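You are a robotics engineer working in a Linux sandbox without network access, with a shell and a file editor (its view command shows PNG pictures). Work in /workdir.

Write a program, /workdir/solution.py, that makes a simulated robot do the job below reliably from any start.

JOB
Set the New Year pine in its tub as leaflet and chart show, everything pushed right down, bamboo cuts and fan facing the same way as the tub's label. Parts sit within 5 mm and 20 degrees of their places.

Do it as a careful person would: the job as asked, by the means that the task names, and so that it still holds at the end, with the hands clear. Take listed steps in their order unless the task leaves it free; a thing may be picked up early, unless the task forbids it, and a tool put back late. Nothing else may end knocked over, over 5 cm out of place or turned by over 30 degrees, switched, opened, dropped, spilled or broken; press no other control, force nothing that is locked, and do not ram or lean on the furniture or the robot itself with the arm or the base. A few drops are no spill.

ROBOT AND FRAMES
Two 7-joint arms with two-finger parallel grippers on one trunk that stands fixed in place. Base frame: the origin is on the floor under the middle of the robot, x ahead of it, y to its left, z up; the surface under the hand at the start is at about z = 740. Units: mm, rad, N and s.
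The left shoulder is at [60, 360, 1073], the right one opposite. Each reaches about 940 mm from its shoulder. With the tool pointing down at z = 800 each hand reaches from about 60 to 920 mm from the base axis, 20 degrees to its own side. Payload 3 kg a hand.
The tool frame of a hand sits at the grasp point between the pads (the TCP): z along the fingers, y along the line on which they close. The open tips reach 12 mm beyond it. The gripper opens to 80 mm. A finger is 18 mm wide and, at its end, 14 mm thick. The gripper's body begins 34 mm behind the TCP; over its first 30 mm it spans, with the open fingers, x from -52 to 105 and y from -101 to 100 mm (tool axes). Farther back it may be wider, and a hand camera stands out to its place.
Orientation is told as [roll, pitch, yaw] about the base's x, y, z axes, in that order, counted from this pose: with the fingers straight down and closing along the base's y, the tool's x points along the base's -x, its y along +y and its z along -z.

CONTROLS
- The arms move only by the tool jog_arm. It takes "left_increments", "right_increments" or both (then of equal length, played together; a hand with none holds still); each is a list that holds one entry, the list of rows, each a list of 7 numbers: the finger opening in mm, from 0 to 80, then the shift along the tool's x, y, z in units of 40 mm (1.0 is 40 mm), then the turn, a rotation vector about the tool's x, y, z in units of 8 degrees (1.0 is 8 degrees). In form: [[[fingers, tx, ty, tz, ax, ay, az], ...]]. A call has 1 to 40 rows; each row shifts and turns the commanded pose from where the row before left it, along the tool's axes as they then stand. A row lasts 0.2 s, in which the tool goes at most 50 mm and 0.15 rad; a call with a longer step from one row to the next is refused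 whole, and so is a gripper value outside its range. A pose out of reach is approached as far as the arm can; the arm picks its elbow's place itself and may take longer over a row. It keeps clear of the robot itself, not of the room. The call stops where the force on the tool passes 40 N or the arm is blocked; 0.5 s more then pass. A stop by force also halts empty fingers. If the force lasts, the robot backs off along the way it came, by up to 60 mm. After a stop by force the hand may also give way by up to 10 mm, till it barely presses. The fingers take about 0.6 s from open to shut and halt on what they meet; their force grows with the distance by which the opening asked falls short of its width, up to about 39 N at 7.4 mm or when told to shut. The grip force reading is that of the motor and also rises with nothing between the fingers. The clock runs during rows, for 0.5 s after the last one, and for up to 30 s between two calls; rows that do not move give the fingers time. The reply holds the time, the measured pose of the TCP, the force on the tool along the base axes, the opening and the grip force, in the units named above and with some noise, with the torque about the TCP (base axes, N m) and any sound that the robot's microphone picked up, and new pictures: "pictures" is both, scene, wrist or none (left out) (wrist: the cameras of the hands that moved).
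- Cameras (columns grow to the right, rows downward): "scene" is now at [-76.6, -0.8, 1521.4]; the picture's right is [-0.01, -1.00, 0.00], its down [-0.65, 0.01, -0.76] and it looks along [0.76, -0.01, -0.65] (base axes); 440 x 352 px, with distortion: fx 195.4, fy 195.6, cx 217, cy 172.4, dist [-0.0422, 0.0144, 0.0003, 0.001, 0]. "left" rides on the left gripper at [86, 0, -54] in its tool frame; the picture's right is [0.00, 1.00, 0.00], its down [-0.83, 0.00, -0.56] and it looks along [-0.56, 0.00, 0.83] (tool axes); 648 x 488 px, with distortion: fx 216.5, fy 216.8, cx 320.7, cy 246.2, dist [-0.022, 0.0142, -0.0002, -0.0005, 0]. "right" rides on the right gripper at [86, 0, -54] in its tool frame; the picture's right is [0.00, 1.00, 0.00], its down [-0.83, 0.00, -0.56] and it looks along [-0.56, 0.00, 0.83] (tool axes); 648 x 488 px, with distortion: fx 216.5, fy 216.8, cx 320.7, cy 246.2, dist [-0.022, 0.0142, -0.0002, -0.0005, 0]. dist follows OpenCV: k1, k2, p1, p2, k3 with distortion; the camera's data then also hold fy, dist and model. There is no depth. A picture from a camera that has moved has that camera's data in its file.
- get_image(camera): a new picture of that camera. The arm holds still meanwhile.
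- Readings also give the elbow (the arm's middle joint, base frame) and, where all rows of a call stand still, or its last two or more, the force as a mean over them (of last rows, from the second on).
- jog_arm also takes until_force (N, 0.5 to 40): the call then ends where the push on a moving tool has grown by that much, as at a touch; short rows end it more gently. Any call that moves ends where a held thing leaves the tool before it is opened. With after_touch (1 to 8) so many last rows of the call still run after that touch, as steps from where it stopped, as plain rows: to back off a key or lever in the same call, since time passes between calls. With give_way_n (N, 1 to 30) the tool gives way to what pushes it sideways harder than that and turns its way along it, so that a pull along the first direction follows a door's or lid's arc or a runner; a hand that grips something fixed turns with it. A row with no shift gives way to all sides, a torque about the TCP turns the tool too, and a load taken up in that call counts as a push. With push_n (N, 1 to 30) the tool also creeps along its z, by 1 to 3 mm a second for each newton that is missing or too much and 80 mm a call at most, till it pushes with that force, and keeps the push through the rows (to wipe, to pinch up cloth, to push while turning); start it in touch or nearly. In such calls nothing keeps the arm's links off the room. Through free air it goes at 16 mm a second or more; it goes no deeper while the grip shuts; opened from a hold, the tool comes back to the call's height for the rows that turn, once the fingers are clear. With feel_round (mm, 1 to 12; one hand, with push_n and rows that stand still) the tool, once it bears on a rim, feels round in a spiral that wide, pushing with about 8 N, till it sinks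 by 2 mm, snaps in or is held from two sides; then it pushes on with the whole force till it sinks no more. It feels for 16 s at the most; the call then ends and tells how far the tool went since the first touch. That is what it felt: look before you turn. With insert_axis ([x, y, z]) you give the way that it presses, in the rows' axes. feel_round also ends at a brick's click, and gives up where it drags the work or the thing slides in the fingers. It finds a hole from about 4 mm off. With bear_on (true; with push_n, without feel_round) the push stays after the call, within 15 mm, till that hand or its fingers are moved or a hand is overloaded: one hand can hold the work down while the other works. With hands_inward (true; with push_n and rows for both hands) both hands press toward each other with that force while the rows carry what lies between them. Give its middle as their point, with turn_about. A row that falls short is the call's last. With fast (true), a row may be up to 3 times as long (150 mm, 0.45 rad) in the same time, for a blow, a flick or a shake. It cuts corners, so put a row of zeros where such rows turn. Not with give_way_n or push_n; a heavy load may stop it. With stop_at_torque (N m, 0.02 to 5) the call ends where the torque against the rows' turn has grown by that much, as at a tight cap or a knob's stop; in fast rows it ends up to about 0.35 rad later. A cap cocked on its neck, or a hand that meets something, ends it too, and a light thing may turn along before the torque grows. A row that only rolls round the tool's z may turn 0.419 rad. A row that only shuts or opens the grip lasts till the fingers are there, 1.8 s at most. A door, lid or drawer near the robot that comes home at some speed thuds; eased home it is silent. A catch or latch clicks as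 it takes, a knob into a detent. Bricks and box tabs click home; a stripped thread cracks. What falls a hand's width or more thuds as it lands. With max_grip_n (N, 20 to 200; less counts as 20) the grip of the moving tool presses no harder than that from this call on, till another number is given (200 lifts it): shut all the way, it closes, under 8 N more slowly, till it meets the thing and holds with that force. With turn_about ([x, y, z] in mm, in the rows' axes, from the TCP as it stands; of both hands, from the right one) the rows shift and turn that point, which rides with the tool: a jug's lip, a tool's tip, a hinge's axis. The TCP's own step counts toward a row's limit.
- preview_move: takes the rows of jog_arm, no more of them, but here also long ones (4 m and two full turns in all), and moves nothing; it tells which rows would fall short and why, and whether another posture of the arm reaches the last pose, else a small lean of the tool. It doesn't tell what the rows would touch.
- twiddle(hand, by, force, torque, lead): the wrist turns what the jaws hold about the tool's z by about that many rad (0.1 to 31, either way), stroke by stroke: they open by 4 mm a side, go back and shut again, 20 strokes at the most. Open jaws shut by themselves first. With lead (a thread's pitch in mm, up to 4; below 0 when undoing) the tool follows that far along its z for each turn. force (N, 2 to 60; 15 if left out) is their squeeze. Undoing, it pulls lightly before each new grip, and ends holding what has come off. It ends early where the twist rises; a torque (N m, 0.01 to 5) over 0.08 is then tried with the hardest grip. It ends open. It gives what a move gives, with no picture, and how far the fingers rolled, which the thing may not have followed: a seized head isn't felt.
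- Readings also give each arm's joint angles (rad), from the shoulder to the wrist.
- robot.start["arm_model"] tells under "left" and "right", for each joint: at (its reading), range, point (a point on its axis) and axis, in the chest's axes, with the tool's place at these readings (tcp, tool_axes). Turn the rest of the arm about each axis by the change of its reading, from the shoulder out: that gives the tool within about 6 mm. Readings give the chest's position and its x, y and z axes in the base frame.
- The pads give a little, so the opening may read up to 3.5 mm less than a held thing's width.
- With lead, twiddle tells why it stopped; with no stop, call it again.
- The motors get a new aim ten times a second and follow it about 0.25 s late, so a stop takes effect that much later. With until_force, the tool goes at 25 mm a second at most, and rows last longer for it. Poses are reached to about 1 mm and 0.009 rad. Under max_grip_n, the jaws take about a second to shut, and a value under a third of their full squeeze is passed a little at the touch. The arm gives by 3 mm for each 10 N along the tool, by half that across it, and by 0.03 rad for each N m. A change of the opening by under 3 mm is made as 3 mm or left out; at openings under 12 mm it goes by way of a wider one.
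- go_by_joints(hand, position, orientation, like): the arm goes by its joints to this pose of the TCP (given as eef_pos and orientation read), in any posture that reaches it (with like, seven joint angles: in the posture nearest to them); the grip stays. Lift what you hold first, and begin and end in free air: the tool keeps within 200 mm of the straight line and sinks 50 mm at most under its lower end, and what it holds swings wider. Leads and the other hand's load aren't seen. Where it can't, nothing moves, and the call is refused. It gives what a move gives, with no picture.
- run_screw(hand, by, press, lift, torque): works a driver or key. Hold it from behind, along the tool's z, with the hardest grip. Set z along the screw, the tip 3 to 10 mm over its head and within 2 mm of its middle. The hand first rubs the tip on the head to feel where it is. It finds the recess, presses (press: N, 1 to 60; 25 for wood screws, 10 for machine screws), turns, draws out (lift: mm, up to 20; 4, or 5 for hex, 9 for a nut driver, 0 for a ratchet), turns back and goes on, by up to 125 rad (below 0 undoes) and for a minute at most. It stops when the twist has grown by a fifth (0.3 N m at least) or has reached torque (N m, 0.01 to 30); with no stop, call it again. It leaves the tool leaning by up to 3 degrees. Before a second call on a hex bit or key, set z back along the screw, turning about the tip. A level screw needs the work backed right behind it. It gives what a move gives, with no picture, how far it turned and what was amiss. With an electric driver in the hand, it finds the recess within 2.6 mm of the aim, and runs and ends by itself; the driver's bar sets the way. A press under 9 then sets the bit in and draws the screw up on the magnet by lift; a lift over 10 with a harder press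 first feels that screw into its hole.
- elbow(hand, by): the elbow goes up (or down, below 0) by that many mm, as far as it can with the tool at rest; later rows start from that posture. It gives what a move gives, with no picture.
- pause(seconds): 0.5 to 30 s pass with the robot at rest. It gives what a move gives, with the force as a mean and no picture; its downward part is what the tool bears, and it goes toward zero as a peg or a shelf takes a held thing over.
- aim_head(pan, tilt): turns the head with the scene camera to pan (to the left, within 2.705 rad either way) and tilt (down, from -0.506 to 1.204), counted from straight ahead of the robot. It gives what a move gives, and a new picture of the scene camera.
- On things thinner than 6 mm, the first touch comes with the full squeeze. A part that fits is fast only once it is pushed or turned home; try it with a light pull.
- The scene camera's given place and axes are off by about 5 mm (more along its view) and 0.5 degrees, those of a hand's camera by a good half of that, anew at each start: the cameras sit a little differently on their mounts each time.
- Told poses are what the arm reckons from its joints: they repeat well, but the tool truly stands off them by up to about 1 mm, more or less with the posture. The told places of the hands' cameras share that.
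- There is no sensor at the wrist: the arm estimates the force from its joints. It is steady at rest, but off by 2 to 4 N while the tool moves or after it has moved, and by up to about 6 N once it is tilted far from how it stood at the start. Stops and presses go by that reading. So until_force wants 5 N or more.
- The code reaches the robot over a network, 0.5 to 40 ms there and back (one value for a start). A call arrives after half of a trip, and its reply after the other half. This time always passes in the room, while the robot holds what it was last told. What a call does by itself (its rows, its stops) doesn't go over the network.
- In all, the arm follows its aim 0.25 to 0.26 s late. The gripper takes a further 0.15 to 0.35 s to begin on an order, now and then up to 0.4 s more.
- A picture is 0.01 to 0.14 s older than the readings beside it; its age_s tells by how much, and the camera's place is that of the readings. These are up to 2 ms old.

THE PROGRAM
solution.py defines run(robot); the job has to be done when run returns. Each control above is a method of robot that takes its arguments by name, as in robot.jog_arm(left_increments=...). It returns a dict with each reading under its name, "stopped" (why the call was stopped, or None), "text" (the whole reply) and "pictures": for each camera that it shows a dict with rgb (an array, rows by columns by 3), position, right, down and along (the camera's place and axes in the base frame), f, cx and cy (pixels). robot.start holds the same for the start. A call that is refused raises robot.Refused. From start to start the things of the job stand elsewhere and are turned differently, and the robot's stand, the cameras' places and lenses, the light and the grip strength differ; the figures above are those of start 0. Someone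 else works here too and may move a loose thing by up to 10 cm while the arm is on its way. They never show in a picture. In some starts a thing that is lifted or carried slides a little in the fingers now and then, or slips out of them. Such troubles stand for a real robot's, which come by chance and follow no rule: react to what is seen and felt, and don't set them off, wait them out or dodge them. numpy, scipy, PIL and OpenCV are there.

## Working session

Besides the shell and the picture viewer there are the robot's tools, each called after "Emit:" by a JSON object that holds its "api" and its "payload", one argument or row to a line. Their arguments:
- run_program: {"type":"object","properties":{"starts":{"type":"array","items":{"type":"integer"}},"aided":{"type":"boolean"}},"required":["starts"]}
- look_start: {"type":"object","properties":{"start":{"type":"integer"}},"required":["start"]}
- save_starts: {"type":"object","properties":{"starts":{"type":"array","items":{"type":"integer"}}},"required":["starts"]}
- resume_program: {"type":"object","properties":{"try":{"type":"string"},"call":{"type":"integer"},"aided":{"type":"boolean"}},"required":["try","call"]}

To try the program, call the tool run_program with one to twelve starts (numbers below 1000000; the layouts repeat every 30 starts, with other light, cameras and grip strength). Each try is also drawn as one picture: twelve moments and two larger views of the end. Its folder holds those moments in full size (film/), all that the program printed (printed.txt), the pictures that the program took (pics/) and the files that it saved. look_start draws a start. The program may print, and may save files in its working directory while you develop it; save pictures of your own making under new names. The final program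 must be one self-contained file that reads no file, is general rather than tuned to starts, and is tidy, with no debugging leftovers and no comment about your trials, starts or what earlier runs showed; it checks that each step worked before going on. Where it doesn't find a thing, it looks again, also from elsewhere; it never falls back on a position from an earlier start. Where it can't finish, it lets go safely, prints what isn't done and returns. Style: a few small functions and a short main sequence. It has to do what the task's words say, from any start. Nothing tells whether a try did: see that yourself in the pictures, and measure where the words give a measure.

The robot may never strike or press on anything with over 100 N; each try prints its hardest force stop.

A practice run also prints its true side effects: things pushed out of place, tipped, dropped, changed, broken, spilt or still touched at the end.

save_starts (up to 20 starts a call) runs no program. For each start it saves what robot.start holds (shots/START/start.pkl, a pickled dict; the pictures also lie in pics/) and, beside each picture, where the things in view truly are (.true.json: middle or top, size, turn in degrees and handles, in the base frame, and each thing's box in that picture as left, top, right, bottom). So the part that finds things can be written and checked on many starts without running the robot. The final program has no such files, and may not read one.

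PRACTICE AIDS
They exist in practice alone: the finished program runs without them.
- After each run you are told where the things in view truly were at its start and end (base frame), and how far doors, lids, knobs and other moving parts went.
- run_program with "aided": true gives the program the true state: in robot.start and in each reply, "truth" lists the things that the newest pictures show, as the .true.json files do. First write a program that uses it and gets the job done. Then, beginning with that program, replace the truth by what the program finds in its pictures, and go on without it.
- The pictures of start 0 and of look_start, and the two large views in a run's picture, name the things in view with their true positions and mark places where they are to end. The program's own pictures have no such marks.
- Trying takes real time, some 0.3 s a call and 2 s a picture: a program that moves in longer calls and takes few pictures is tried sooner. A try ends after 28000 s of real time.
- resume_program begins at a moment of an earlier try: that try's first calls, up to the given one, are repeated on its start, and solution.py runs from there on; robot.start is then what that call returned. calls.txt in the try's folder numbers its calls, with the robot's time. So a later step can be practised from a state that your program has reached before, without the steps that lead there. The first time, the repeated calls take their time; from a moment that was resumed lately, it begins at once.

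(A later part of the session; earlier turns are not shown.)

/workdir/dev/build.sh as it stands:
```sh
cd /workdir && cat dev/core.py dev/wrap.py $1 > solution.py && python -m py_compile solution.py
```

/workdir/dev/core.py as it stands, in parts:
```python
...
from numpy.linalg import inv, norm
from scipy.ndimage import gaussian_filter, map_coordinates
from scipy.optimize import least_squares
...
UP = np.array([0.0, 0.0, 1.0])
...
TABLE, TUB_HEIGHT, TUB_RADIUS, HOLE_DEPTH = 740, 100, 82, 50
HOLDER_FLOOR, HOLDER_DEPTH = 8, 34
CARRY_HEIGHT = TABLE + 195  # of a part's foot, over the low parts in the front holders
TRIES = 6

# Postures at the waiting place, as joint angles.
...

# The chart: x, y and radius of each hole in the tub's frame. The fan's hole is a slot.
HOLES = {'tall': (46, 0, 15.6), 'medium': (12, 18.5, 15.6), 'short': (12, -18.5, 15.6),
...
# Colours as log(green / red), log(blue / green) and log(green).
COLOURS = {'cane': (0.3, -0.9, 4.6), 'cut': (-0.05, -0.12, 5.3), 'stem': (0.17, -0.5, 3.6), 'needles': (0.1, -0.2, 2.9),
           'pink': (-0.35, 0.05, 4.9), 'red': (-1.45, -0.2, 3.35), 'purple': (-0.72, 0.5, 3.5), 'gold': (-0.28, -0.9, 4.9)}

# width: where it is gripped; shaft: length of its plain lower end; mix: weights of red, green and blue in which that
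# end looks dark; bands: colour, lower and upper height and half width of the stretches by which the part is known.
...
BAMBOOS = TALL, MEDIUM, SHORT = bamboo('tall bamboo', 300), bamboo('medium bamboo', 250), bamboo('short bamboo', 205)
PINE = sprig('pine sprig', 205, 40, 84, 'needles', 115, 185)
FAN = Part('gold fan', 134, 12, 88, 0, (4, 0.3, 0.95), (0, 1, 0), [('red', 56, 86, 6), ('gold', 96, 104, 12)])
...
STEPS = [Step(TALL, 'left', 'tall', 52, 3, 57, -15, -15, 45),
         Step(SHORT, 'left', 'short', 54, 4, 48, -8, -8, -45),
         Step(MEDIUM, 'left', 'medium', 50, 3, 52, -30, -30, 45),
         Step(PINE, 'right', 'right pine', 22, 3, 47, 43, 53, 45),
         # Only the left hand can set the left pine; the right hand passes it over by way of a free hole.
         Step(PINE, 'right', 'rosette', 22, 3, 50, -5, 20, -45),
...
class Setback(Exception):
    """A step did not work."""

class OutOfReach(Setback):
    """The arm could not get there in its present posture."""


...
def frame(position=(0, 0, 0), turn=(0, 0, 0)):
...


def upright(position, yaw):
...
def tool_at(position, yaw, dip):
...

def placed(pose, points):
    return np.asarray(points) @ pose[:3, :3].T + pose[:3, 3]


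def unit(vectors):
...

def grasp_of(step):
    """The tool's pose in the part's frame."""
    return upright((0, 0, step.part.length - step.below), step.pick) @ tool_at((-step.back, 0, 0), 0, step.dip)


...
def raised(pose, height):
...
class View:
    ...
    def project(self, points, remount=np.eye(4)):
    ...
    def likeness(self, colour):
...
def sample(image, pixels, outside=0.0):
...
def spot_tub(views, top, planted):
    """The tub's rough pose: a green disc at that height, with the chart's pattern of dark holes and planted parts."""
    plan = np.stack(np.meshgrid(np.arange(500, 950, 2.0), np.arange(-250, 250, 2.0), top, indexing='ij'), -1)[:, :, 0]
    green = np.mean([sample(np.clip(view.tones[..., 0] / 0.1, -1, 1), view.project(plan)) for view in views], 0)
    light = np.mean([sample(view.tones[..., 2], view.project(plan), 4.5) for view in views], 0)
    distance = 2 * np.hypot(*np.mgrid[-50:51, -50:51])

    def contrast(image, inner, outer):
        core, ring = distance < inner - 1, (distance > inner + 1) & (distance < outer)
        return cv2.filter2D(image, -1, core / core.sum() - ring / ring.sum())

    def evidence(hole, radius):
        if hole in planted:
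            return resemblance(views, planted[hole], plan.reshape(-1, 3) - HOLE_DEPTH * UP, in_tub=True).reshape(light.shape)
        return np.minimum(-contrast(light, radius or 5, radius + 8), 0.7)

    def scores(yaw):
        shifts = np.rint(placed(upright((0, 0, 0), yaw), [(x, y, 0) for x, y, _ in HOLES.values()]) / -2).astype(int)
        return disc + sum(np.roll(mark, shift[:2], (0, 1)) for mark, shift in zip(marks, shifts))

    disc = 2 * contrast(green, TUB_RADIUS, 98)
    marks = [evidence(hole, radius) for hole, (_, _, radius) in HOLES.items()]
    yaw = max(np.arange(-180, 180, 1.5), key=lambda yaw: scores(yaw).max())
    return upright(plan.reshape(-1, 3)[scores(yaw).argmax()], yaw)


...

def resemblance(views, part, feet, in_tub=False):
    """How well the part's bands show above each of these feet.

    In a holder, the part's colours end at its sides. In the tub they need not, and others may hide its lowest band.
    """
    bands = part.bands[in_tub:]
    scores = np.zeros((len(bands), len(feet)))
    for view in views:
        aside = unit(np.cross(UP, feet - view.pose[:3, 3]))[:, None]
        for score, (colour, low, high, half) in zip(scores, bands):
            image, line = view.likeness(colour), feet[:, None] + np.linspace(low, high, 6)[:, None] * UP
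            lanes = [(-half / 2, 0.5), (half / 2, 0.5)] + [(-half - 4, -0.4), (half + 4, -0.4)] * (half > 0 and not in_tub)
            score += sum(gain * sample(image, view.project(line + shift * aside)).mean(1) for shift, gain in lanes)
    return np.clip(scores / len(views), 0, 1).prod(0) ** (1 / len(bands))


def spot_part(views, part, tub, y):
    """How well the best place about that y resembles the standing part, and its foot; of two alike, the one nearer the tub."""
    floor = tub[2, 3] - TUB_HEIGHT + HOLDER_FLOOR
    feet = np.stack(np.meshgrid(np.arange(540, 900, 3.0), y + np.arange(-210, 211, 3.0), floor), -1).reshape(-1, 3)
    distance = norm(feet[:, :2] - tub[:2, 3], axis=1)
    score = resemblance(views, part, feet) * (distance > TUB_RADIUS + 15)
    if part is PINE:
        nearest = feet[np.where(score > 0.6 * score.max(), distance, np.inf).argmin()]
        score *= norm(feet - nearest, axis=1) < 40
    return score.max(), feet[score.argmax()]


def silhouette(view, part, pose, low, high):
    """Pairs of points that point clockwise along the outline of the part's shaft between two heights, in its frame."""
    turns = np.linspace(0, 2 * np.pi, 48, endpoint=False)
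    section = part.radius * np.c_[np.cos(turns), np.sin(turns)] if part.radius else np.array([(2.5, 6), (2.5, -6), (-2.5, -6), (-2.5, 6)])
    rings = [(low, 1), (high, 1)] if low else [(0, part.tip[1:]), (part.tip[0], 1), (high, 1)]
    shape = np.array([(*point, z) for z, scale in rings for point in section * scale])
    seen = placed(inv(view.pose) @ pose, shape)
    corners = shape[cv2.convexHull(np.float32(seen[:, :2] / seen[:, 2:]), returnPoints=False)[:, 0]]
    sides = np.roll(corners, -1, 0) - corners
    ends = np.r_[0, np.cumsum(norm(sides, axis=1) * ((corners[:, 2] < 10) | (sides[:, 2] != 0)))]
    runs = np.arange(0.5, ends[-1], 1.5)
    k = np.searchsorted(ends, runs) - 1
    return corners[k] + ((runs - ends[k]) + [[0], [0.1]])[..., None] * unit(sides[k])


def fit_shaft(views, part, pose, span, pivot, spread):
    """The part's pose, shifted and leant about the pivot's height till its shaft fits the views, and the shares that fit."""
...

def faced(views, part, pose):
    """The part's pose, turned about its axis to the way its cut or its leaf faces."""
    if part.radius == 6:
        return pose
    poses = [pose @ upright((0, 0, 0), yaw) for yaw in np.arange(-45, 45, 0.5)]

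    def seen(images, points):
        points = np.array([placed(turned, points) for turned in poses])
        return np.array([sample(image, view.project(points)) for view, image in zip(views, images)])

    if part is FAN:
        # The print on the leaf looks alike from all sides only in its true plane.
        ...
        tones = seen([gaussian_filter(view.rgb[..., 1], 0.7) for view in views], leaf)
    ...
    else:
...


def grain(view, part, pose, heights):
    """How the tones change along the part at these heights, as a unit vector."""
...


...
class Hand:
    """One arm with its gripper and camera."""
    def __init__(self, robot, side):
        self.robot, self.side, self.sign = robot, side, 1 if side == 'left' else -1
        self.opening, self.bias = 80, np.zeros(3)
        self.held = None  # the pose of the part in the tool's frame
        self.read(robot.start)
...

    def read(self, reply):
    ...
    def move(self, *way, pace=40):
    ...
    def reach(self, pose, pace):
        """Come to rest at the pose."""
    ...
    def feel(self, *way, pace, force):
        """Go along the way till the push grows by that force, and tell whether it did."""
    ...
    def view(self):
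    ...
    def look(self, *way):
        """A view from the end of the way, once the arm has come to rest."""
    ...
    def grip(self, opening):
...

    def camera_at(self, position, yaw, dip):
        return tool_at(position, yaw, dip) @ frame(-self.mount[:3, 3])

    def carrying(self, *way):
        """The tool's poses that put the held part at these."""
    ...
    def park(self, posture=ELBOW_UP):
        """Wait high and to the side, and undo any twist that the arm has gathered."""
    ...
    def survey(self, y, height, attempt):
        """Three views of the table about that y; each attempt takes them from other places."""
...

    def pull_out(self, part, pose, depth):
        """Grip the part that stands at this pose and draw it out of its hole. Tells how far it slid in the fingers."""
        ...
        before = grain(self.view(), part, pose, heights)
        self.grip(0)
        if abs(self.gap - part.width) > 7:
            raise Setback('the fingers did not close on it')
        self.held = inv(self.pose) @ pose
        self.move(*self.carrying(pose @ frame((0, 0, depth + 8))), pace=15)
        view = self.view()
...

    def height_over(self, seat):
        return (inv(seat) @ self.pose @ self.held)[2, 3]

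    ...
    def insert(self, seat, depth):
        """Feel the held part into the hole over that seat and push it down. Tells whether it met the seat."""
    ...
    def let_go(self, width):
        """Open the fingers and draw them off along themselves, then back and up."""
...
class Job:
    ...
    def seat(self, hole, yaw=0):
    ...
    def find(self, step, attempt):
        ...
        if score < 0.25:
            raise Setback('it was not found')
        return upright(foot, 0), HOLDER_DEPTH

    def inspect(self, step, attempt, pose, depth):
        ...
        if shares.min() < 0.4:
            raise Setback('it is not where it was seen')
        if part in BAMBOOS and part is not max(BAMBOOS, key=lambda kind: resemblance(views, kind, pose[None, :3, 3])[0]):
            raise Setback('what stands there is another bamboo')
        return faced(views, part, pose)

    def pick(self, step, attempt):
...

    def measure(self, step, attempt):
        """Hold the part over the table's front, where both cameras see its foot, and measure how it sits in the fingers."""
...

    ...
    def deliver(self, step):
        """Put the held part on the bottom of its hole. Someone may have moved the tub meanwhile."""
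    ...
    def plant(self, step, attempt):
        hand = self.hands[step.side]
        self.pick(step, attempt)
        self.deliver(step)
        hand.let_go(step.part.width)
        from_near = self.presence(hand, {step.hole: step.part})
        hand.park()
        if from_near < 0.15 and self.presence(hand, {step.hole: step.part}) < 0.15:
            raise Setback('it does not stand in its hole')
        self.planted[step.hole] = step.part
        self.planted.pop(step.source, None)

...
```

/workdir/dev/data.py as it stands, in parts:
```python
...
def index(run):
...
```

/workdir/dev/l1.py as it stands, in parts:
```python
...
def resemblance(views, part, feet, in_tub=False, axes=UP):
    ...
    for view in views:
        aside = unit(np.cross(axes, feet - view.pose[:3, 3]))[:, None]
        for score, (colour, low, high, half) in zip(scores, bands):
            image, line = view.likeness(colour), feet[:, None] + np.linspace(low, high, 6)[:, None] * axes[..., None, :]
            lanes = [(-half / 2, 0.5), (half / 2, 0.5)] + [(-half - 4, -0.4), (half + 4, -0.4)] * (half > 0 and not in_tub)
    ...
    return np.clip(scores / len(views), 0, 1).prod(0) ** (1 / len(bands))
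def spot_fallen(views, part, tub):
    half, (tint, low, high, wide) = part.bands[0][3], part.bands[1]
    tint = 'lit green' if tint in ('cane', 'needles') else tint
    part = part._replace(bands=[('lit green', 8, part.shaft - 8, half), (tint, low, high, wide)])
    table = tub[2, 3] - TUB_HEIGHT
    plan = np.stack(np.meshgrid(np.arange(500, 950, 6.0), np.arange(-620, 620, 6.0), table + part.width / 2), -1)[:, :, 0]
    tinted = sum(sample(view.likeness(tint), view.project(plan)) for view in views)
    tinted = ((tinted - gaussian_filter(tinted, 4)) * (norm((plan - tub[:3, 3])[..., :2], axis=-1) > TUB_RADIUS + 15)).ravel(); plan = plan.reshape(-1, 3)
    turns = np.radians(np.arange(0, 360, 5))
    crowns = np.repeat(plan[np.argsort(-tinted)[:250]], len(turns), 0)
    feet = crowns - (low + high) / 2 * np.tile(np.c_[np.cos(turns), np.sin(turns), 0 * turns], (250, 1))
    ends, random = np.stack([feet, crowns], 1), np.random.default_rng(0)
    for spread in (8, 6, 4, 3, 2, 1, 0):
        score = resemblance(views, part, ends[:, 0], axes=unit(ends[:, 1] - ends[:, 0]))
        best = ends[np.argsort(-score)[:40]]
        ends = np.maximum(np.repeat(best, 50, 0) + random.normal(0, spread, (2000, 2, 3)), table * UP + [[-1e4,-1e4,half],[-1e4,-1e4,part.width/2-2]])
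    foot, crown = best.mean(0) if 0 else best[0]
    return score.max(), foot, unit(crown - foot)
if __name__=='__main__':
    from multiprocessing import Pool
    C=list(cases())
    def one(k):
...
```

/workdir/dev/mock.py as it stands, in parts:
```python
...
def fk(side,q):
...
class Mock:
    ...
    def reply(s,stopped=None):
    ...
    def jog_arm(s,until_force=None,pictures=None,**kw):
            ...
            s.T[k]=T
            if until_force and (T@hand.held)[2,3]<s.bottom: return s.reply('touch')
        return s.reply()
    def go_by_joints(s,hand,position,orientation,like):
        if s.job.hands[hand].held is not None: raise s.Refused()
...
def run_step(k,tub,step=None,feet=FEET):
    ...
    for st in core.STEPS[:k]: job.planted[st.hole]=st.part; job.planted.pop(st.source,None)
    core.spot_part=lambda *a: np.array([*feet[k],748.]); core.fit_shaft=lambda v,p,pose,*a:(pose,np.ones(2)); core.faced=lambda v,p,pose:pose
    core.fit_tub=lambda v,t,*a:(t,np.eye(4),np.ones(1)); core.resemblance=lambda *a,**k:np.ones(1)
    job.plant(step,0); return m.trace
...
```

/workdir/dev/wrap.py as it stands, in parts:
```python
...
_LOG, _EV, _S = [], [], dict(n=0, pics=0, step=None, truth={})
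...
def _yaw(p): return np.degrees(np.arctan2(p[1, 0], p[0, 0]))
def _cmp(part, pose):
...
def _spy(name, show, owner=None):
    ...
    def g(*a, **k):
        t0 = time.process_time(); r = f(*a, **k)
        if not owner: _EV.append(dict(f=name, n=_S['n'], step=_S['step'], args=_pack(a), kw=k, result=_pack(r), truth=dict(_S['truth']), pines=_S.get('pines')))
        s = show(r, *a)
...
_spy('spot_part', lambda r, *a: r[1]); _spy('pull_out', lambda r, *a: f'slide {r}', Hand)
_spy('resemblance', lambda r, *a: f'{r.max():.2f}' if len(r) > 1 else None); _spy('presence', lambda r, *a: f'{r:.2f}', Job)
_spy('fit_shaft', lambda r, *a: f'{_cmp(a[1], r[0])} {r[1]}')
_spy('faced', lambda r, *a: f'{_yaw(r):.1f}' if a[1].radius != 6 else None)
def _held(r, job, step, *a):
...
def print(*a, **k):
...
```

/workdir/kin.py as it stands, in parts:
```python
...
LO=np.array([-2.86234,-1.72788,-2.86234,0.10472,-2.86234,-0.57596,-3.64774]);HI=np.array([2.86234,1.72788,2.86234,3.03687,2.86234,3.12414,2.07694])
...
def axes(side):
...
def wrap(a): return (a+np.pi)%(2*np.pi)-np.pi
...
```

```bash
cd /workdir && python - <<'EOF'
s=open('dev/core.py').read()
def rep(a,b,n=1):
    global s
    assert s.count(a)==n,(s.count(a),a)
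    s=s.replace(a,b)
rep("from scipy.ndimage import gaussian_filter, map_coordinates","from scipy.ndimage import correlate1d, gaussian_filter, map_coordinates")
rep("""# The chart: x, y""","""# Discs that cover the hand when its fingers point down: x and y in the tool's frame, height over the TCP, and radius.
HAND_PLAN = [(0, y, 34, 22) for y in range(-84, 85, 21)] + [(-40, 0, 45, 18), (92, 0, 48, 22), (0, 0, 105, 50), (-45, -45, 105, 35)]

# The chart: x, y""")
rep("""COLOURS = {'cane': (0.3, -0.9, 4.6), 'cut': (-0.05, -0.12, 5.3), 'stem': (0.17, -0.5, 3.6), 'needles': (0.1, -0.2, 2.9),
           'pink': (-0.35, 0.05, 4.9), 'red': (-1.45, -0.2, 3.35), 'purple': (-0.72, 0.5, 3.5), 'gold': (-0.28, -0.9, 4.9)}
""","""COLOURS = {'cane': (0.3, -0.9, 4.6), 'cut': (-0.05, -0.12, 5.3), 'stem': (0.17, -0.5, 3.6), 'needles': (0.1, -0.2, 2.9),
           'pink': (-0.35, 0.05, 4.9), 'red': (-1.45, -0.2, 3.35), 'purple': (-0.72, 0.5, 3.5), 'gold': (-0.28, -0.9, 4.9),
           'lit green': (0.28, -0.52, 4.4)}
""")
rep('''class OutOfReach(Setback):''','''class Missing(Setback):
    """The part does not stand where it was sought."""


class OutOfReach(Setback):''')
rep('''def placed(pose, points):''','''def lying(foot, axis):
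    """The pose of a part that lies along that axis with its face up."""
    return upright(foot, bearing(axis)) @ frame(turn=(0, np.degrees(np.arccos(axis[2])), 0))


def bearing(vector):
    return np.degrees(np.arctan2(vector[1], vector[0]))


def placed(pose, points):''')
rep('''def grasp_of(step):''','''def grid(xs, ys, z):
    return np.stack(np.meshgrid(xs, ys, z, indexing='ij'), -1)[:, :, 0]


def grasp_of(step):''')
rep("plan = np.stack(np.meshgrid(np.arange(500, 950, 2.0), np.arange(-250, 250, 2.0), top, indexing='ij'), -1)[:, :, 0]","plan = grid(np.arange(500, 950, 2.0), np.arange(-250, 250, 2.0), top)")
rep('''def resemblance(views, part, feet, in_tub=False):
    """How well the part's bands show above each of these feet.
''','''def resemblance(views, part, feet, axes=UP, in_tub=False):
    """How well the part's bands show along these axes from each of these feet.
''')
rep("unit(np.cross(UP, feet - view.pose[:3, 3]))[:, None]","unit(np.cross(axes, feet - view.pose[:3, 3]))[:, None]")
rep("np.linspace(low, high, 6)[:, None] * UP","np.linspace(low, high, 6)[:, None] * axes[..., None, :]")
rep('''    floor = tub[2, 3] - TUB_HEIGHT + HOLDER_FLOOR
    feet = np.stack(np.meshgrid(np.arange(540, 900, 3.0), y + np.arange(-210, 211, 3.0), floor), -1).reshape(-1, 3)
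    distance = norm(feet[:, :2] - tub[:2, 3], axis=1)
    score = resemblance(views, part, feet) * (distance > TUB_RADIUS + 15)
''','''    feet = grid(np.arange(540, 900, 3.0), y + np.arange(-210, 211, 3.0), tub[2, 3] - TUB_HEIGHT + HOLDER_FLOOR).reshape(-1, 3)
    distance = norm(feet[:, :2] - tub[:2, 3], axis=1)
    score = resemblance(views, part, feet) * (distance > TUB_RADIUS + (15 if part in BAMBOOS else 55))
''')
rep('''def silhouette(view''','''def spot_fallen(views, part, tub):
    """The pose of the part where it lies on the table or leans on something."""
    (_, _, _, thin), (colour, low, high, wide) = part.bands[:2]
    bands = [('cane' if part in BAMBOOS else 'lit green', 8, part.shaft - 8, thin),
             ('lit green' if part is PINE else colour, low, high, wide)]
    table, turns, random = tub[2, 3] - TUB_HEIGHT, np.radians(np.arange(0, 360, 5)), np.random.default_rng(0)
    plan = grid(np.arange(500, 950, 6.0), np.arange(-620, 620, 6.0), table + wide)
    tint = sum(sample(view.likeness(bands[1][0]), view.project(plan)) for view in views)
    tint = (tint - gaussian_filter(tint, 4)) * (norm(plan[..., :2] - tub[:2, 3], axis=-1) > TUB_RADIUS + 15)
    ends = np.array([(crown - (low + high) / 2 * np.array([np.cos(turn), np.sin(turn), 0]), crown)
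                     for crown in plan.reshape(-1, 3)[np.argsort(-tint, None)[:250]] for turn in turns])
    for spread in (8, 6, 4, 3, 2, 1, 0):
        score = resemblance(views, part._replace(bands=bands), ends[:, 0], unit(ends[:, 1] - ends[:, 0]))
        ends = np.repeat(ends[np.argsort(-score)[:40]], 50, 0) + random.normal(0, spread, (2000, 2, 3))
        ends[..., 2] = np.maximum(ends[..., 2], table + np.array([thin, wide]))
    if score.max() < 0.27:
        raise Missing('it was not found')
    return lying(ends[0, 0], unit(ends[0, 1] - ends[0, 0]))


def silhouette(view''')
a=s.index("def faced(views"); b=s.index("def grain(")
s=s[:a]+'''def fit_leaf(views, pose):
    """The fan's pose, turned the way it faces: the print on its leaf looks alike from all sides only in its true plane."""
    leaf = [(-2, y, z) for y in range(-20, 21) for z in range(108, 129) if np.hypot(y, 1.3 * (z - 119)) < 20]
    poses = [pose @ upright((0, 0, 0), yaw) for yaw in np.arange(-45, 45, 0.5)]
    points = np.array([placed(turned, leaf) for turned in poses])
    tones = np.array([sample(gaussian_filter(view.rgb[..., 1], 0.7), view.project(points)) for view in views])
    return poses[(unit(tones - tones.mean(-1, keepdims=True)).sum(0) ** 2).sum(-1).argmax()]


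def fit_cut(views, part, pose, turn, leeway):
    """How well the bamboo's green ends at a level foot and a slanting cut, with the best turn and shift along its axis."""
    angles, yaws = np.radians(np.arange(0, 360, 3)), np.arange(-turn, turn)
    outward = -np.c_[np.cos(angles), np.sin(angles), 0 * angles][:, None] @ pose[:3, :3].T
    skin = placed(pose, np.arange(-leeway - 10, part.length + leeway + 10)[:, None] * UP) + 15 * outward
    green = sum(sample(np.clip(view.tones[..., 0] / 0.25, -1, 1), view.project(skin))
                * ((unit(view.pose[:3, 3] - skin) * outward).sum(-1) > 0.3) for view in views)
    ends = correlate1d(green, np.sign(np.arange(7, -8, -1)))[:, 10:]
    rims = np.rint(part.length - 30 - 24 * np.cos(angles - np.radians(yaws)[:, None])).astype(int)
    scores = np.array([(ends[range(len(angles)), rims + shift] - ends[:, shift]).sum(1) for shift in range(2 * leeway)])
    shift, k = np.unravel_index(scores.argmax(), scores.shape)
    return scores.max(), yaws[k], shift - leeway


def fit_ends(views, part, pose):
    """A lying bamboo's pose, the right way round and rolled as its cut shows."""
    poses = [pose, lying(placed(pose, (part.length - 30) * UP), -pose[:3, 2])]
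    (_, yaw, shift), pose = max(((fit_cut(views, part, pose, 180, 70), pose) for pose in poses), key=lambda fit: fit[0])
    return pose @ upright(shift * UP, yaw)


'''+s[b:]

rep('''    def camera_at(self''','''    def swing(self, pose):
        """Go to a pose with the fingers down, turning the way round that the wrist has room for."""
        yaws = [(135 - self.sign * (bearing(end[:3, 1]) - 90)) % 360 - 135 for end in (self.pose, pose)]
        self.move(tool_at((self.pose + pose)[:3, 3] / 2, -self.sign * np.mean(yaws), 90), pose)

    def room(self, tool, width, posts):
        """The room in mm that the arm has at this pose with the fingers down, among posts given as x, y, top and radius."""
        arm = tool[:3, 3] * [1, 1, 0] - (60, 360 * self.sign, 0)
        twist = (135 - self.sign * (bearing(tool[:3, 1]) - 90 - bearing(arm))) % 360 - 180
        discs = [(*placed(tool, (x, y, -z)), radius) for x, y, z, radius in HAND_PLAN + [(0, k * (width / 2 + 16), -12, 14) for k in (-1, 1)]]
        discs = np.array(discs + [(*tool[:3, 3] - back * unit(arm) + up * UP, 72) for back, up in ((88, 150), (190, 200))])[:, None]
        gaps = np.maximum(norm((discs - posts)[..., :2], axis=-1) - (discs + posts)[..., 3], (discs - posts)[..., 2])
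        return min(gaps.min(), 790 - norm(arm), 150 - abs(twist))

    def camera_at(self''')
rep('''    def pull_out(self, part, pose, depth):''','''    def overlook(self, ys, height):
        """Views from above those ys on the hand's own side, by turns from nearer and farther."""
        return [self.look(self.camera_at((490 + 100 * (k % 2), y * self.sign, height), 0, 90)) for k, y in enumerate(ys)]

    def hold(self, pose, width):
        """Close the fingers on the part at this pose."""
        self.grip(0)
        if abs(self.gap - width) > 7:
            raise Setback('the fingers did not close on it')
        self.held = inv(self.pose) @ pose

    def pull_out(self, part, pose, depth):''')
rep('''        self.grip(0)
        if abs(self.gap - part.width) > 7:
            raise Setback('the fingers did not close on it')
        self.held = inv(self.pose) @ pose
        self.move(*self.carrying(pose @ frame((0, 0, depth + 8))), pace=15)''','''        self.hold(pose, part.width)
        self.move(*self.carrying(pose @ frame((0, 0, depth + 8))), pace=15)''')
rep('''    def height_over(self, seat):''','''    def take_across(self, part, pose, posts, table, tilt):
        """Grip the lying part from above, as near its middle as there is room, with the hand tilted about its axis."""
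        level = lying(pose[:3, 3], unit(pose[:3, 2] * [1, 1, 0])) @ tool_at((0, 0, 0), tilt, 0)
        grasps = []
        for height in range(15, part.length - (55 if part in BAMBOOS else 15), 5):
            width = part.width if height > part.length - 85 else 2 * part.bands[0][3]
            for yaw in (0, 180):
                tool = frame(placed(pose, height * UP) - pose[:3, 3]) @ level @ upright((0, 0, 0), yaw)
                tool = raised(tool, table + 15 + abs(tilt) / 2)
                grasps.append((self.room(tool, width, posts), height, width, tool))
        while grasps := [grasp for grasp in grasps if grasp[0] > 3]:
            _, height, width, tool = max(grasps, key=lambda grasp: min(grasp[0], 20) - abs(grasp[1] - 0.6 * part.length) / 15)
            self.opening = width + 16
            self.swing(raised(tool, self.pose[2, 3]))
            self.reach(tool @ frame((0, 0, -55)), pace=20)
            if not self.feel(tool, pace=4, force=7):
                return self.hold(pose, width)
            self.move(raised(tool, 1120), pace=25)
            grasps = [grasp for grasp in grasps if abs(grasp[1] - height) > 20]
        raise Setback('there is no room to grip it where it lies')

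    def lay_down(self, pose):
        """Lay the held part at that pose, over the top of everything if the way is long."""
        tool, = self.carrying(pose)
        height = 1120 if norm((tool - self.pose)[:3, 3]) > 80 else tool[2, 3] + 25
        self.move(frame(25 * UP) @ self.pose, pace=10)
        self.move(raised(self.pose, height))
        self.swing(raised(tool, height))
        self.reach(frame(25 * UP) @ tool, pace=30)
        self.feel(frame(-15 * UP) @ tool, pace=3, force=6)
        self.move(frame(1.5 * UP) @ self.pose)
        self.grip(self.gap + 16)
        self.move(self.pose @ frame((0, 0, -60)), pace=15)

    def height_over(self, seat):''')
rep("raise Setback('it was not found')","raise Missing('it was not found')")
rep("raise Setback('it is not where it was seen')","raise Missing('it is not where it was seen')")
rep("raise Setback('what stands there is another bamboo')\n        return faced(views, part, pose)",
"""raise Missing('what stands there is another bamboo')
        if part in BAMBOOS:
            return pose @ upright((0, 0, 0), fit_cut(views, part, pose, 45, 7)[1])
        return fit_leaf(views, pose) if part is FAN else pose""")
rep('''    def measure(self, step, attempt):''','''    def posts(self, hand):
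        """What stands in that hand's way: x, y, top and radius of the tub and of the parts in it and in their holders."""
        views = hand.survey(280 * hand.sign, 1150, 0)
        feet = [(part, self.seat(hole)[:3, 3]) for hole, part in self.planted.items()]
        for part in {step.part.name: step.part for step in STEPS if step.side == hand.side}.values():
            score, foot = spot_part(views, part, self.tub, 280 * hand.sign)
            feet += [(part, foot + (0, y, 0)) for y in ((-26, 0, 26) if part is FAN else (0,)) if score > 0.25]
        return np.array([(*self.tub[:3, 3], TUB_RADIUS + 8)] + [(*foot + part.length * UP, part.width / 2) for part, foot in feet])

    def lay_out(self, step):
        """Move a fallen part to the table's free corner, roll it face up, and tell its pose there."""
        hand, part, table = self.hands[step.side], step.part, self.tub[2, 3] - TUB_HEIGHT
        axis = unit(np.array([-0.2, hand.sign, 0]))
        goal = lying((640, 580 * hand.sign, table + part.width / 2) - part.length * axis, axis)
        hand.move(raised(hand.pose, 1130))
        posts, views = self.posts(hand), hand.overlook((-110, 0, 110, 220, 330, 440), 1185)
        for _ in range(2 * TRIES):
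            pose, roll = spot_fallen(views, part, self.tub), 0
            if part in BAMBOOS:
                pose = fit_ends(views, part, pose)
                roll = (bearing(inv(goal)[:3, :3] @ pose[:3, 0]) + step.pick + 180) % 360 - 180
            near = norm((pose - goal)[:3, 3]) < 50 and pose[:3, 2] @ axis > 0.95
            if near and abs(roll) < 6:
                pose, _ = fit_shaft(views, part, pose, (0, part.shaft), part.length / 2, (4, 4, 6, 4, 3))
                return lying(pose[:3, 3], pose[:3, 2]) @ upright((0, 0, 0), roll - step.pick), roll
            tilt = np.clip(roll / 2, -15, 15) * near
            hand.take_across(part, pose, posts, table, tilt)
            hand.lay_down(goal @ upright((0, 0, 0), -2 * tilt) @ inv(lying(pose[:3, 3], pose[:3, 2])) @ pose)
            hand.swing(hand.camera_at((560, 480 * hand.sign, 1020), 0, 90))
            views = hand.overlook((540, 500, 420, 380), 1020)
        raise Setback('it could not be laid out')

    def fetch(self, step):
        """Take up a fallen part by its top, and tell the step as it stands with that grasp."""
        hand, part = self.hands[step.side], step.part
        pose, roll = self.lay_out(step)
        step = step._replace(dip=min(step.dip, 50 + np.degrees(pose[2, 2])))
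        grasp = pose @ upright((0, 0, 0), -roll) @ grasp_of(step)
        over = tool_at(grasp[:3, 3] + 250 * UP, bearing(pose[:3, 2]), 90)
        hand.opening = min(part.width + 24, 80)
        hand.swing(over)
        hand.reach(frame(40 * UP) @ grasp, pace=25)
        hand.feel(grasp, pace=3, force=7)
        hand.hold(pose, part.width)
        hand.move(frame(40 * UP) @ hand.pose, pace=15)
        hand.move(raised(over, 1150), tool_at((500, 400 * hand.sign, 1200), 0, 70))
        return step

    def measure(self, step, attempt):''')
rep('''        self.pick(step, attempt)
        self.deliver(step)
''','''        try:
            self.pick(step, attempt)
        except Missing:
            if not attempt or step.part is FAN:
                raise
            step = self.fetch(step)
        self.deliver(step)
''')
open('dev/core.py','w').write(s)
w=open('dev/wrap.py').read()
w=w.replace("""_spy('faced', lambda r, *a: f'{_yaw(r):.1f}' if a[1].radius != 6 else None)""","""_spy('fit_leaf', lambda r, *a: f'{_yaw(r):.1f}'); _spy('fit_cut', lambda r, *a: np.array(r))
_spy('spot_fallen', lambda r, *a: _cmp(a[1], r) + f' axis {r[:3,2]}'); _spy('fit_ends', lambda r, *a: _cmp(a[1], r) + f' axis {r[:3,2]} face {-r[:3,0]}')
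_spy('posts', lambda r, *a: r.round().tolist(), Job); _spy('hold', lambda r, h, *a: f'at {h.pose[:3,3]} gap {h.gap} on part {inv(h.held)[:3,3]}', Hand)
_spy('lay_down', lambda r, h, *a: f'{h.pose[:3,3]}', Hand)""")
open('dev/wrap.py','w').write(w)
EOF
python -c "import sys; sys.path.insert(0,'dev'); import core"
```

```text
(no output)
```

```bash
cd /workdir && python - <<'EOF'
s=open('dev/core.py').read()
def rep(a,b,n=1):
    global s
    assert s.count(a)==n,(s.count(a),a)
    s=s.replace(a,b)
def between(a,b,new):
    global s
    i=s.index(a); j=s.index(b,i); s=s[:i]+new+s[j:]
rep("TRIES = 6\n","CORNER, CORNER_BEARING = (650, 590), 78  # where the left hand lays the top of a fallen part; the right one mirrors it\nTRIES = 6\n")
rep('''def placed(pose, points):''','''def wrapped(angle):
    return (angle + 180) % 360 - 180


def placed(pose, points):''')
between("def fit_ends(","def grain(",'''def fit_ends(views, part, pose):
    """A lying bamboo's pose the right way round, and the turn about its axis by which it does not lie face up."""
    poses = [pose, lying(placed(pose, (part.length - 30) * UP), -pose[:3, 2])]
    (_, yaw, shift), pose = max(((fit_cut(views, part, pose, 180, 70), pose) for pose in poses), key=lambda fit: fit[0])
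    return pose @ frame(shift * UP), yaw


''')
rep("        self.opening, self.bias = 80, np.zeros(3)\n","        self.shoulder, self.opening, self.bias = np.array([60, 360 * self.sign, 1073]), 80, np.zeros(3)\n")
between("    def swing(self","    def camera_at(",'''    def twist(self, tool):
        """How far the wrist is from the middle of its range at this pose with the fingers down."""
        return wrapped(bearing(tool[:3, 1]) - bearing(tool[:3, 3] - self.shoulder) - 90 + 45 * self.sign)

    def swing(self, pose):
        """Go to a pose with the fingers down, turning the way round that the wrist has room for."""
        middle = tool_at((self.pose + pose)[:3, 3] / 2, 0, 90)
        self.move(middle @ upright((0, 0, 0), self.twist(middle) - (self.twist(self.pose) + self.twist(pose)) / 2), pose)

    def room(self, tool, width, posts):
        """The arm's room at this pose with the fingers down, among posts given as x, y, top and radius."""
        arm = (tool[:3, 3] - self.shoulder) * [1, 1, 0]
        fingers = [(0, side * (width / 2 + 16), -12, 14) for side in (-1, 1)]
        wrist = [(*tool[:3, 3] - back * unit(arm) + up * UP, 72) for back, up in ((88, 150), (190, 200))]
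        discs = np.array([(*placed(tool, (x, y, -z)), radius) for x, y, z, radius in HAND_PLAN + fingers] + wrist)[:, None]
        gaps = np.maximum(norm((discs - posts)[..., :2], axis=-1) - (discs + posts)[..., 3], (discs - posts)[..., 2])
        return min(gaps.min(), 790 - norm(arm)) if abs(self.twist(tool)) < 145 else 0

''')
rep('''            self.reach(tool @ frame((0, 0, -55)), pace=20)
            if not self.feel(tool, pace=4, force=7):''','''            self.reach(tool @ frame((0, 0, -150)), pace=25)
            if not self.feel(tool, pace=5, force=8):''')
between("    def posts(self","    def measure(self",'''    def posts(self):
        """What stands on the table: x, y, top and radius of the tub, and of the parts in it and in their holders."""
        feet = [(part, self.seat(hole)[:3, 3]) for hole, part in self.planted.items()]
        for hand in self.hands.values():
            views = hand.survey(280 * hand.sign, 1150, 0)
            hand.park()
            for part in (step.part for step in STEPS if step.side == hand.side):
                score, foot = spot_part(views, part, self.tub, 280 * hand.sign)
                feet += [(part, foot + (0, y, 0)) for y in ((-26, 0, 26) if part is FAN else (0,)) if score > 0.25]
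        return np.array([(*self.tub[:3, 3], TUB_RADIUS + 8)] + [(*foot + part.length * UP, part.width / 2) for part, foot in feet])

    def lay_out(self, step):
        """Lay a fallen part in the table's free corner, roll a bamboo to suit the grasp, and tell its pose there."""
        hand, part, table = self.hands[step.side], step.part, self.tub[2, 3] - TUB_HEIGHT
        top = upright((CORNER[0], CORNER[1] * hand.sign, table + part.width / 2), CORNER_BEARING * hand.sign)
        goal = lying(placed(top, (-part.length, 0, 0)), top[:3, 0])
        posts, views = self.posts(), hand.overlook((-110, 0, 110, 220, 330, 440), 1185)
        for _ in range(2 * TRIES):
            pose = spot_fallen(views, part, self.tub)
            pose, yaw = fit_ends(views, part, pose) if part in BAMBOOS else (pose, -step.pick)
            near, roll = norm((pose - goal)[:3, 3]) < 50 and pose[:3, 2] @ goal[:3, 2] > 0.95, wrapped(yaw + step.pick)
            if near and abs(roll) < 6:
                return fit_shaft(views, part, pose, (0, part.shaft), part.length / 2, (4, 4, 6, 4, 3))[0] @ upright((0, 0, 0), yaw)
            tilt = np.clip(roll / 2, -15, 15) * near
            hand.take_across(part, pose, posts, table, tilt)
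            hand.lay_down(goal @ upright((0, 0, 0), -2 * tilt))
            hand.swing(hand.camera_at((560, 480 * hand.sign, 1020), 0, 90))
            views = hand.overlook((540, 500, 440, 400), 1020)
        raise Setback('it could not be laid out')

    def fetch(self, step):
        """Take up a fallen part by its top, and tell the step as it stands with that grasp."""
        hand, pose = self.hands[step.side], self.lay_out(step)
        step = step._replace(dip=min(step.dip, 50 + np.degrees(pose[2, 2])))
        grasp = lying(pose[:3, 3], pose[:3, 2]) @ grasp_of(step._replace(pick=0))
        over = tool_at(grasp[:3, 3] + 220 * UP, bearing(pose[:3, 2]), 90)
        hand.opening = min(step.part.width + 24, 80)
        hand.swing(over)
        hand.reach(frame(40 * UP) @ grasp, pace=25)
        hand.feel(grasp, pace=3, force=7)
        hand.hold(pose, step.part.width)
        hand.move(frame(40 * UP) @ hand.pose, pace=15)
        hand.move(raised(over, 1120), tool_at((520, 400 * hand.sign, 1180), 0, 65))
        return step

''')
rep("np.arange(-620, 620, 6.0)","np.arange(-640, 640, 6.0)")
open('dev/core.py','w').write(s)
w=open('dev/wrap.py').read()
w=w.replace("""_spy('fit_ends', lambda r, *a: _cmp(a[1], r) + f' axis {r[:3,2]} face {-r[:3,0]}')""","""_spy('fit_ends', lambda r, *a: _cmp(a[1], r[0]) + f' roll {r[1]}')""")
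w=w.replace("_spy('fit_cut', lambda r, *a: np.array(r))","_spy('fit_cut', lambda r, *a: np.array(r).round())").replace("_spy('resemblance', lambda r, *a: f'{r.max():.2f}' if len(r) > 1 else None)","_spy('resemblance', lambda r, *a: f'{r.max():.2f}' if len(r) > 2000 else _S.update(res=r.max()))").replace("+ f' axis {r[:3,2]}'); _spy('fit_ends'","+ f' score {_S[\"res\"]:.2f}'); _spy('fit_ends'")
w=w.replace("if not owner: _EV.append","if not owner and name != 'resemblance': _EV.append")
open('dev/wrap.py','w').write(w)
m=open('dev/mock.py').read()
m=m.replace("    def go_by_joints(","    def get_image(s,camera): return s.reply()\n    def go_by_joints(")
m=m.replace("if until_force and (T@hand.held)[2,3]<s.bottom: return s.reply('touch')","if until_force and hand.held is not None and ((T@hand.held)[2,3]<s.bottom if 'insert' in name else T[2,3]<755): return s.reply('touch')")
m=m.replace("core.spot_part=lambda *a: np.array([*feet[k],748.])","core.spot_part=lambda *a: (1,np.array([*feet[k],748.]))").replace("core.faced=lambda v,p,pose:pose","core.fit_leaf=lambda v,pose:pose; core.fit_cut=lambda *a:(1,0,0); core.grain=lambda v,p,pose,h:np.array([1,h[0]/1e3]); core.Job.presence=lambda *a:1")
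m=m.replace("core.resemblance=lambda *a,**k:np.ones(1)","core.resemblance=lambda v,p,*a,**k:np.ones(1)*(p is step.part)")
open('dev/mock.py','w').write(m)
EOF
cat > dev/m5.py <<'EOF'
"""kinematic check of fetch + deliver"""
from mock import *
import mock
def run_step(k,tub,start,flip=None):
    step=core.STEPS[k]; m=Mock(); job=m.job=Job(m); job.tub=upright((*tub[:2],840),tub[2]); m.width=step.part.width; m.bottom=790; part=step.part; hand=job.hands[step.side]
    for st in core.STEPS[:k]: job.planted[st.hole]=st.part; job.planted.pop(st.source,None)
    state=[lying((*start[:2],740+part.width/2),np.array([np.cos(np.radians(start[2])),np.sin(np.radians(start[2])),0]))]
    core.spot_fallen=lambda *a: state[0]; core.fit_ends=lambda v,p,pose:(pose,-step.pick); core.fit_shaft=lambda v,p,pose,span,*a:(pose if span[1]==p.shaft else hand.pose@hand.held,np.ones(2))
    core.fit_tub=lambda v,t,*a:(t,np.eye(4),np.ones(1)); Job.presence=lambda *a:1; Job.posts=lambda s:np.array([[*tub[:2],840,90]])
    def lay(s,pose,f=Hand.__dict__.get('_lay',Hand.lay_down)):
        f(s,pose); state[0]=pose@frame((0,0,0),(0,14,0) if 0 else (0,-14*('ros' in part.name),0))
    if '_lay' not in Hand.__dict__: Hand._lay=Hand.lay_down
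    Hand.lay_down=lay
    def hold(s,pose,width): m.width=width; s.grip(0); s.held=inv(s.pose)@pose
    Hand.hold=hold
    s2=job.fetch(step); job.deliver(s2); hand.let_go(part.width); return m.trace
def margins(tr):
    R={}
    for name,k,T,q,*_ in tr:
        mm=np.minimum(q-LO,HI-q); key=name.split('.')[0]+('.lay' if 'lay_out' in name else ''); t,Rr,*_=fk(k,q); err=norm(t-T[:3,3])
        if 'park' in name: continue
        v=(round(mm.min()-(err>5),2),f'q{mm.argmin()+1}')
        if v<R.get(key,(9,)): R[key]=v
    return ' '.join(f'{k} {v[0]} {v[1]}' for k,v in R.items())
if __name__=='__main__':
    exec(sys.argv[2] if len(sys.argv)>2 else '')
    for k in eval(sys.argv[1]):
        g=1 if STEPS[k].side=='left' else -1
        for tub,start in (((692,-48,35),(570,145*g,0)),((770,45,-35),(560,-60*g,90*g)),((692,45,-35),(690,380*g,-90*g))):
            print(k,tub,start,margins(run_step(k,tub,start)),flush=True)
EOF
python dev/m5.py "[0,1,2,3,4,5,7,8,9]"
```

```text
0 (692, -48, 35) (570, 145, 0) fetch.lay 0.32 q4 fetch 0.57 q4 measure 0.25 q4 aim -0.4 q7 insert 0.61 q3 let_go 0.62 q3
0 (770, 45, -35) (560, -60, 90) fetch.lay 0.32 q4 fetch 0.57 q4 measure 0.25 q4 aim 0.65 q4 insert 1.06 q2 let_go 1.09 q2
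0 (692, 45, -35) (690, 380, -90) fetch.lay 0.32 q4 fetch 0.57 q4 measure 0.25 q4 aim 0.67 q4 insert 0.89 q6 let_go 0.89 q6
1 (692, -48, 35) (570, 145, 0) fetch.lay 0.32 q4 fetch 0.57 q4 measure -0.44 q4 aim 0.6 q4 insert 0.64 q3 let_go 0.64 q3
1 (770, 45, -35) (560, -60, 90) fetch.lay 0.32 q4 fetch 0.57 q4 measure 0.25 q4 aim 0.56 q4 insert 0.73 q6 let_go 0.73 q6
1 (692, 45, -35) (690, 380, -90) fetch.lay 0.32 q4 fetch 0.57 q4 measure -0.43 q4 aim 0.56 q4 insert 0.5 q6 let_go 0.5 q6
2 (692, -48, 35) (570, 145, 0) fetch.lay 0.32 q4 fetch 0.57 q4 measure 0.25 q4 aim 0.66 q4 insert 0.55 q3 let_go 0.57 q3
2 (770, 45, -35) (560, -60, 90) fetch.lay 0.32 q4 fetch 0.57 q4 measure 0.25 q4 aim 0.57 q4 insert 1.04 q2 let_go 1.06 q2
2 (692, 45, -35) (690, 380, -90) fetch.lay 0.32 q4 fetch 0.57 q4 measure 0.25 q4 aim 0.59 q4 insert 1.05 q6 let_go 0.97 q4Traceback (most recent call last):
  File "/workdir/dev/m5.py", line 30, in <module>
    print(k,tub,start,margins(run_step(k,tub,start)),flush=True)
                              ~~~~~~~~^^^^^^^^^^^^^
  File "/workdir/dev/m5.py", line 16, in run_step
    s2=job.fetch(step); job.deliver(s2); hand.let_go(part.width); return m.trace
  File "/workdir/dev/core.py", line 719, in fetch
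    hand, pose = self.hands[step.side], self.lay_out(step)
                                        ~~~~~~~~~~~~^^^^^^
  File "/workdir/dev/core.py", line 711, in lay_out
    hand.take_across(part, pose, posts, table, tilt)
    ~~~~~~~~~~~~~~~~^^^^^^^^^^^^^^^^^^^^^^^^^^^^^^^^
  File "/workdir/dev/core.py", line 542, in take_across
    raise Setback('there is no room to grip it where it lies')
core.Setback: there is no room to grip it where it lies
```

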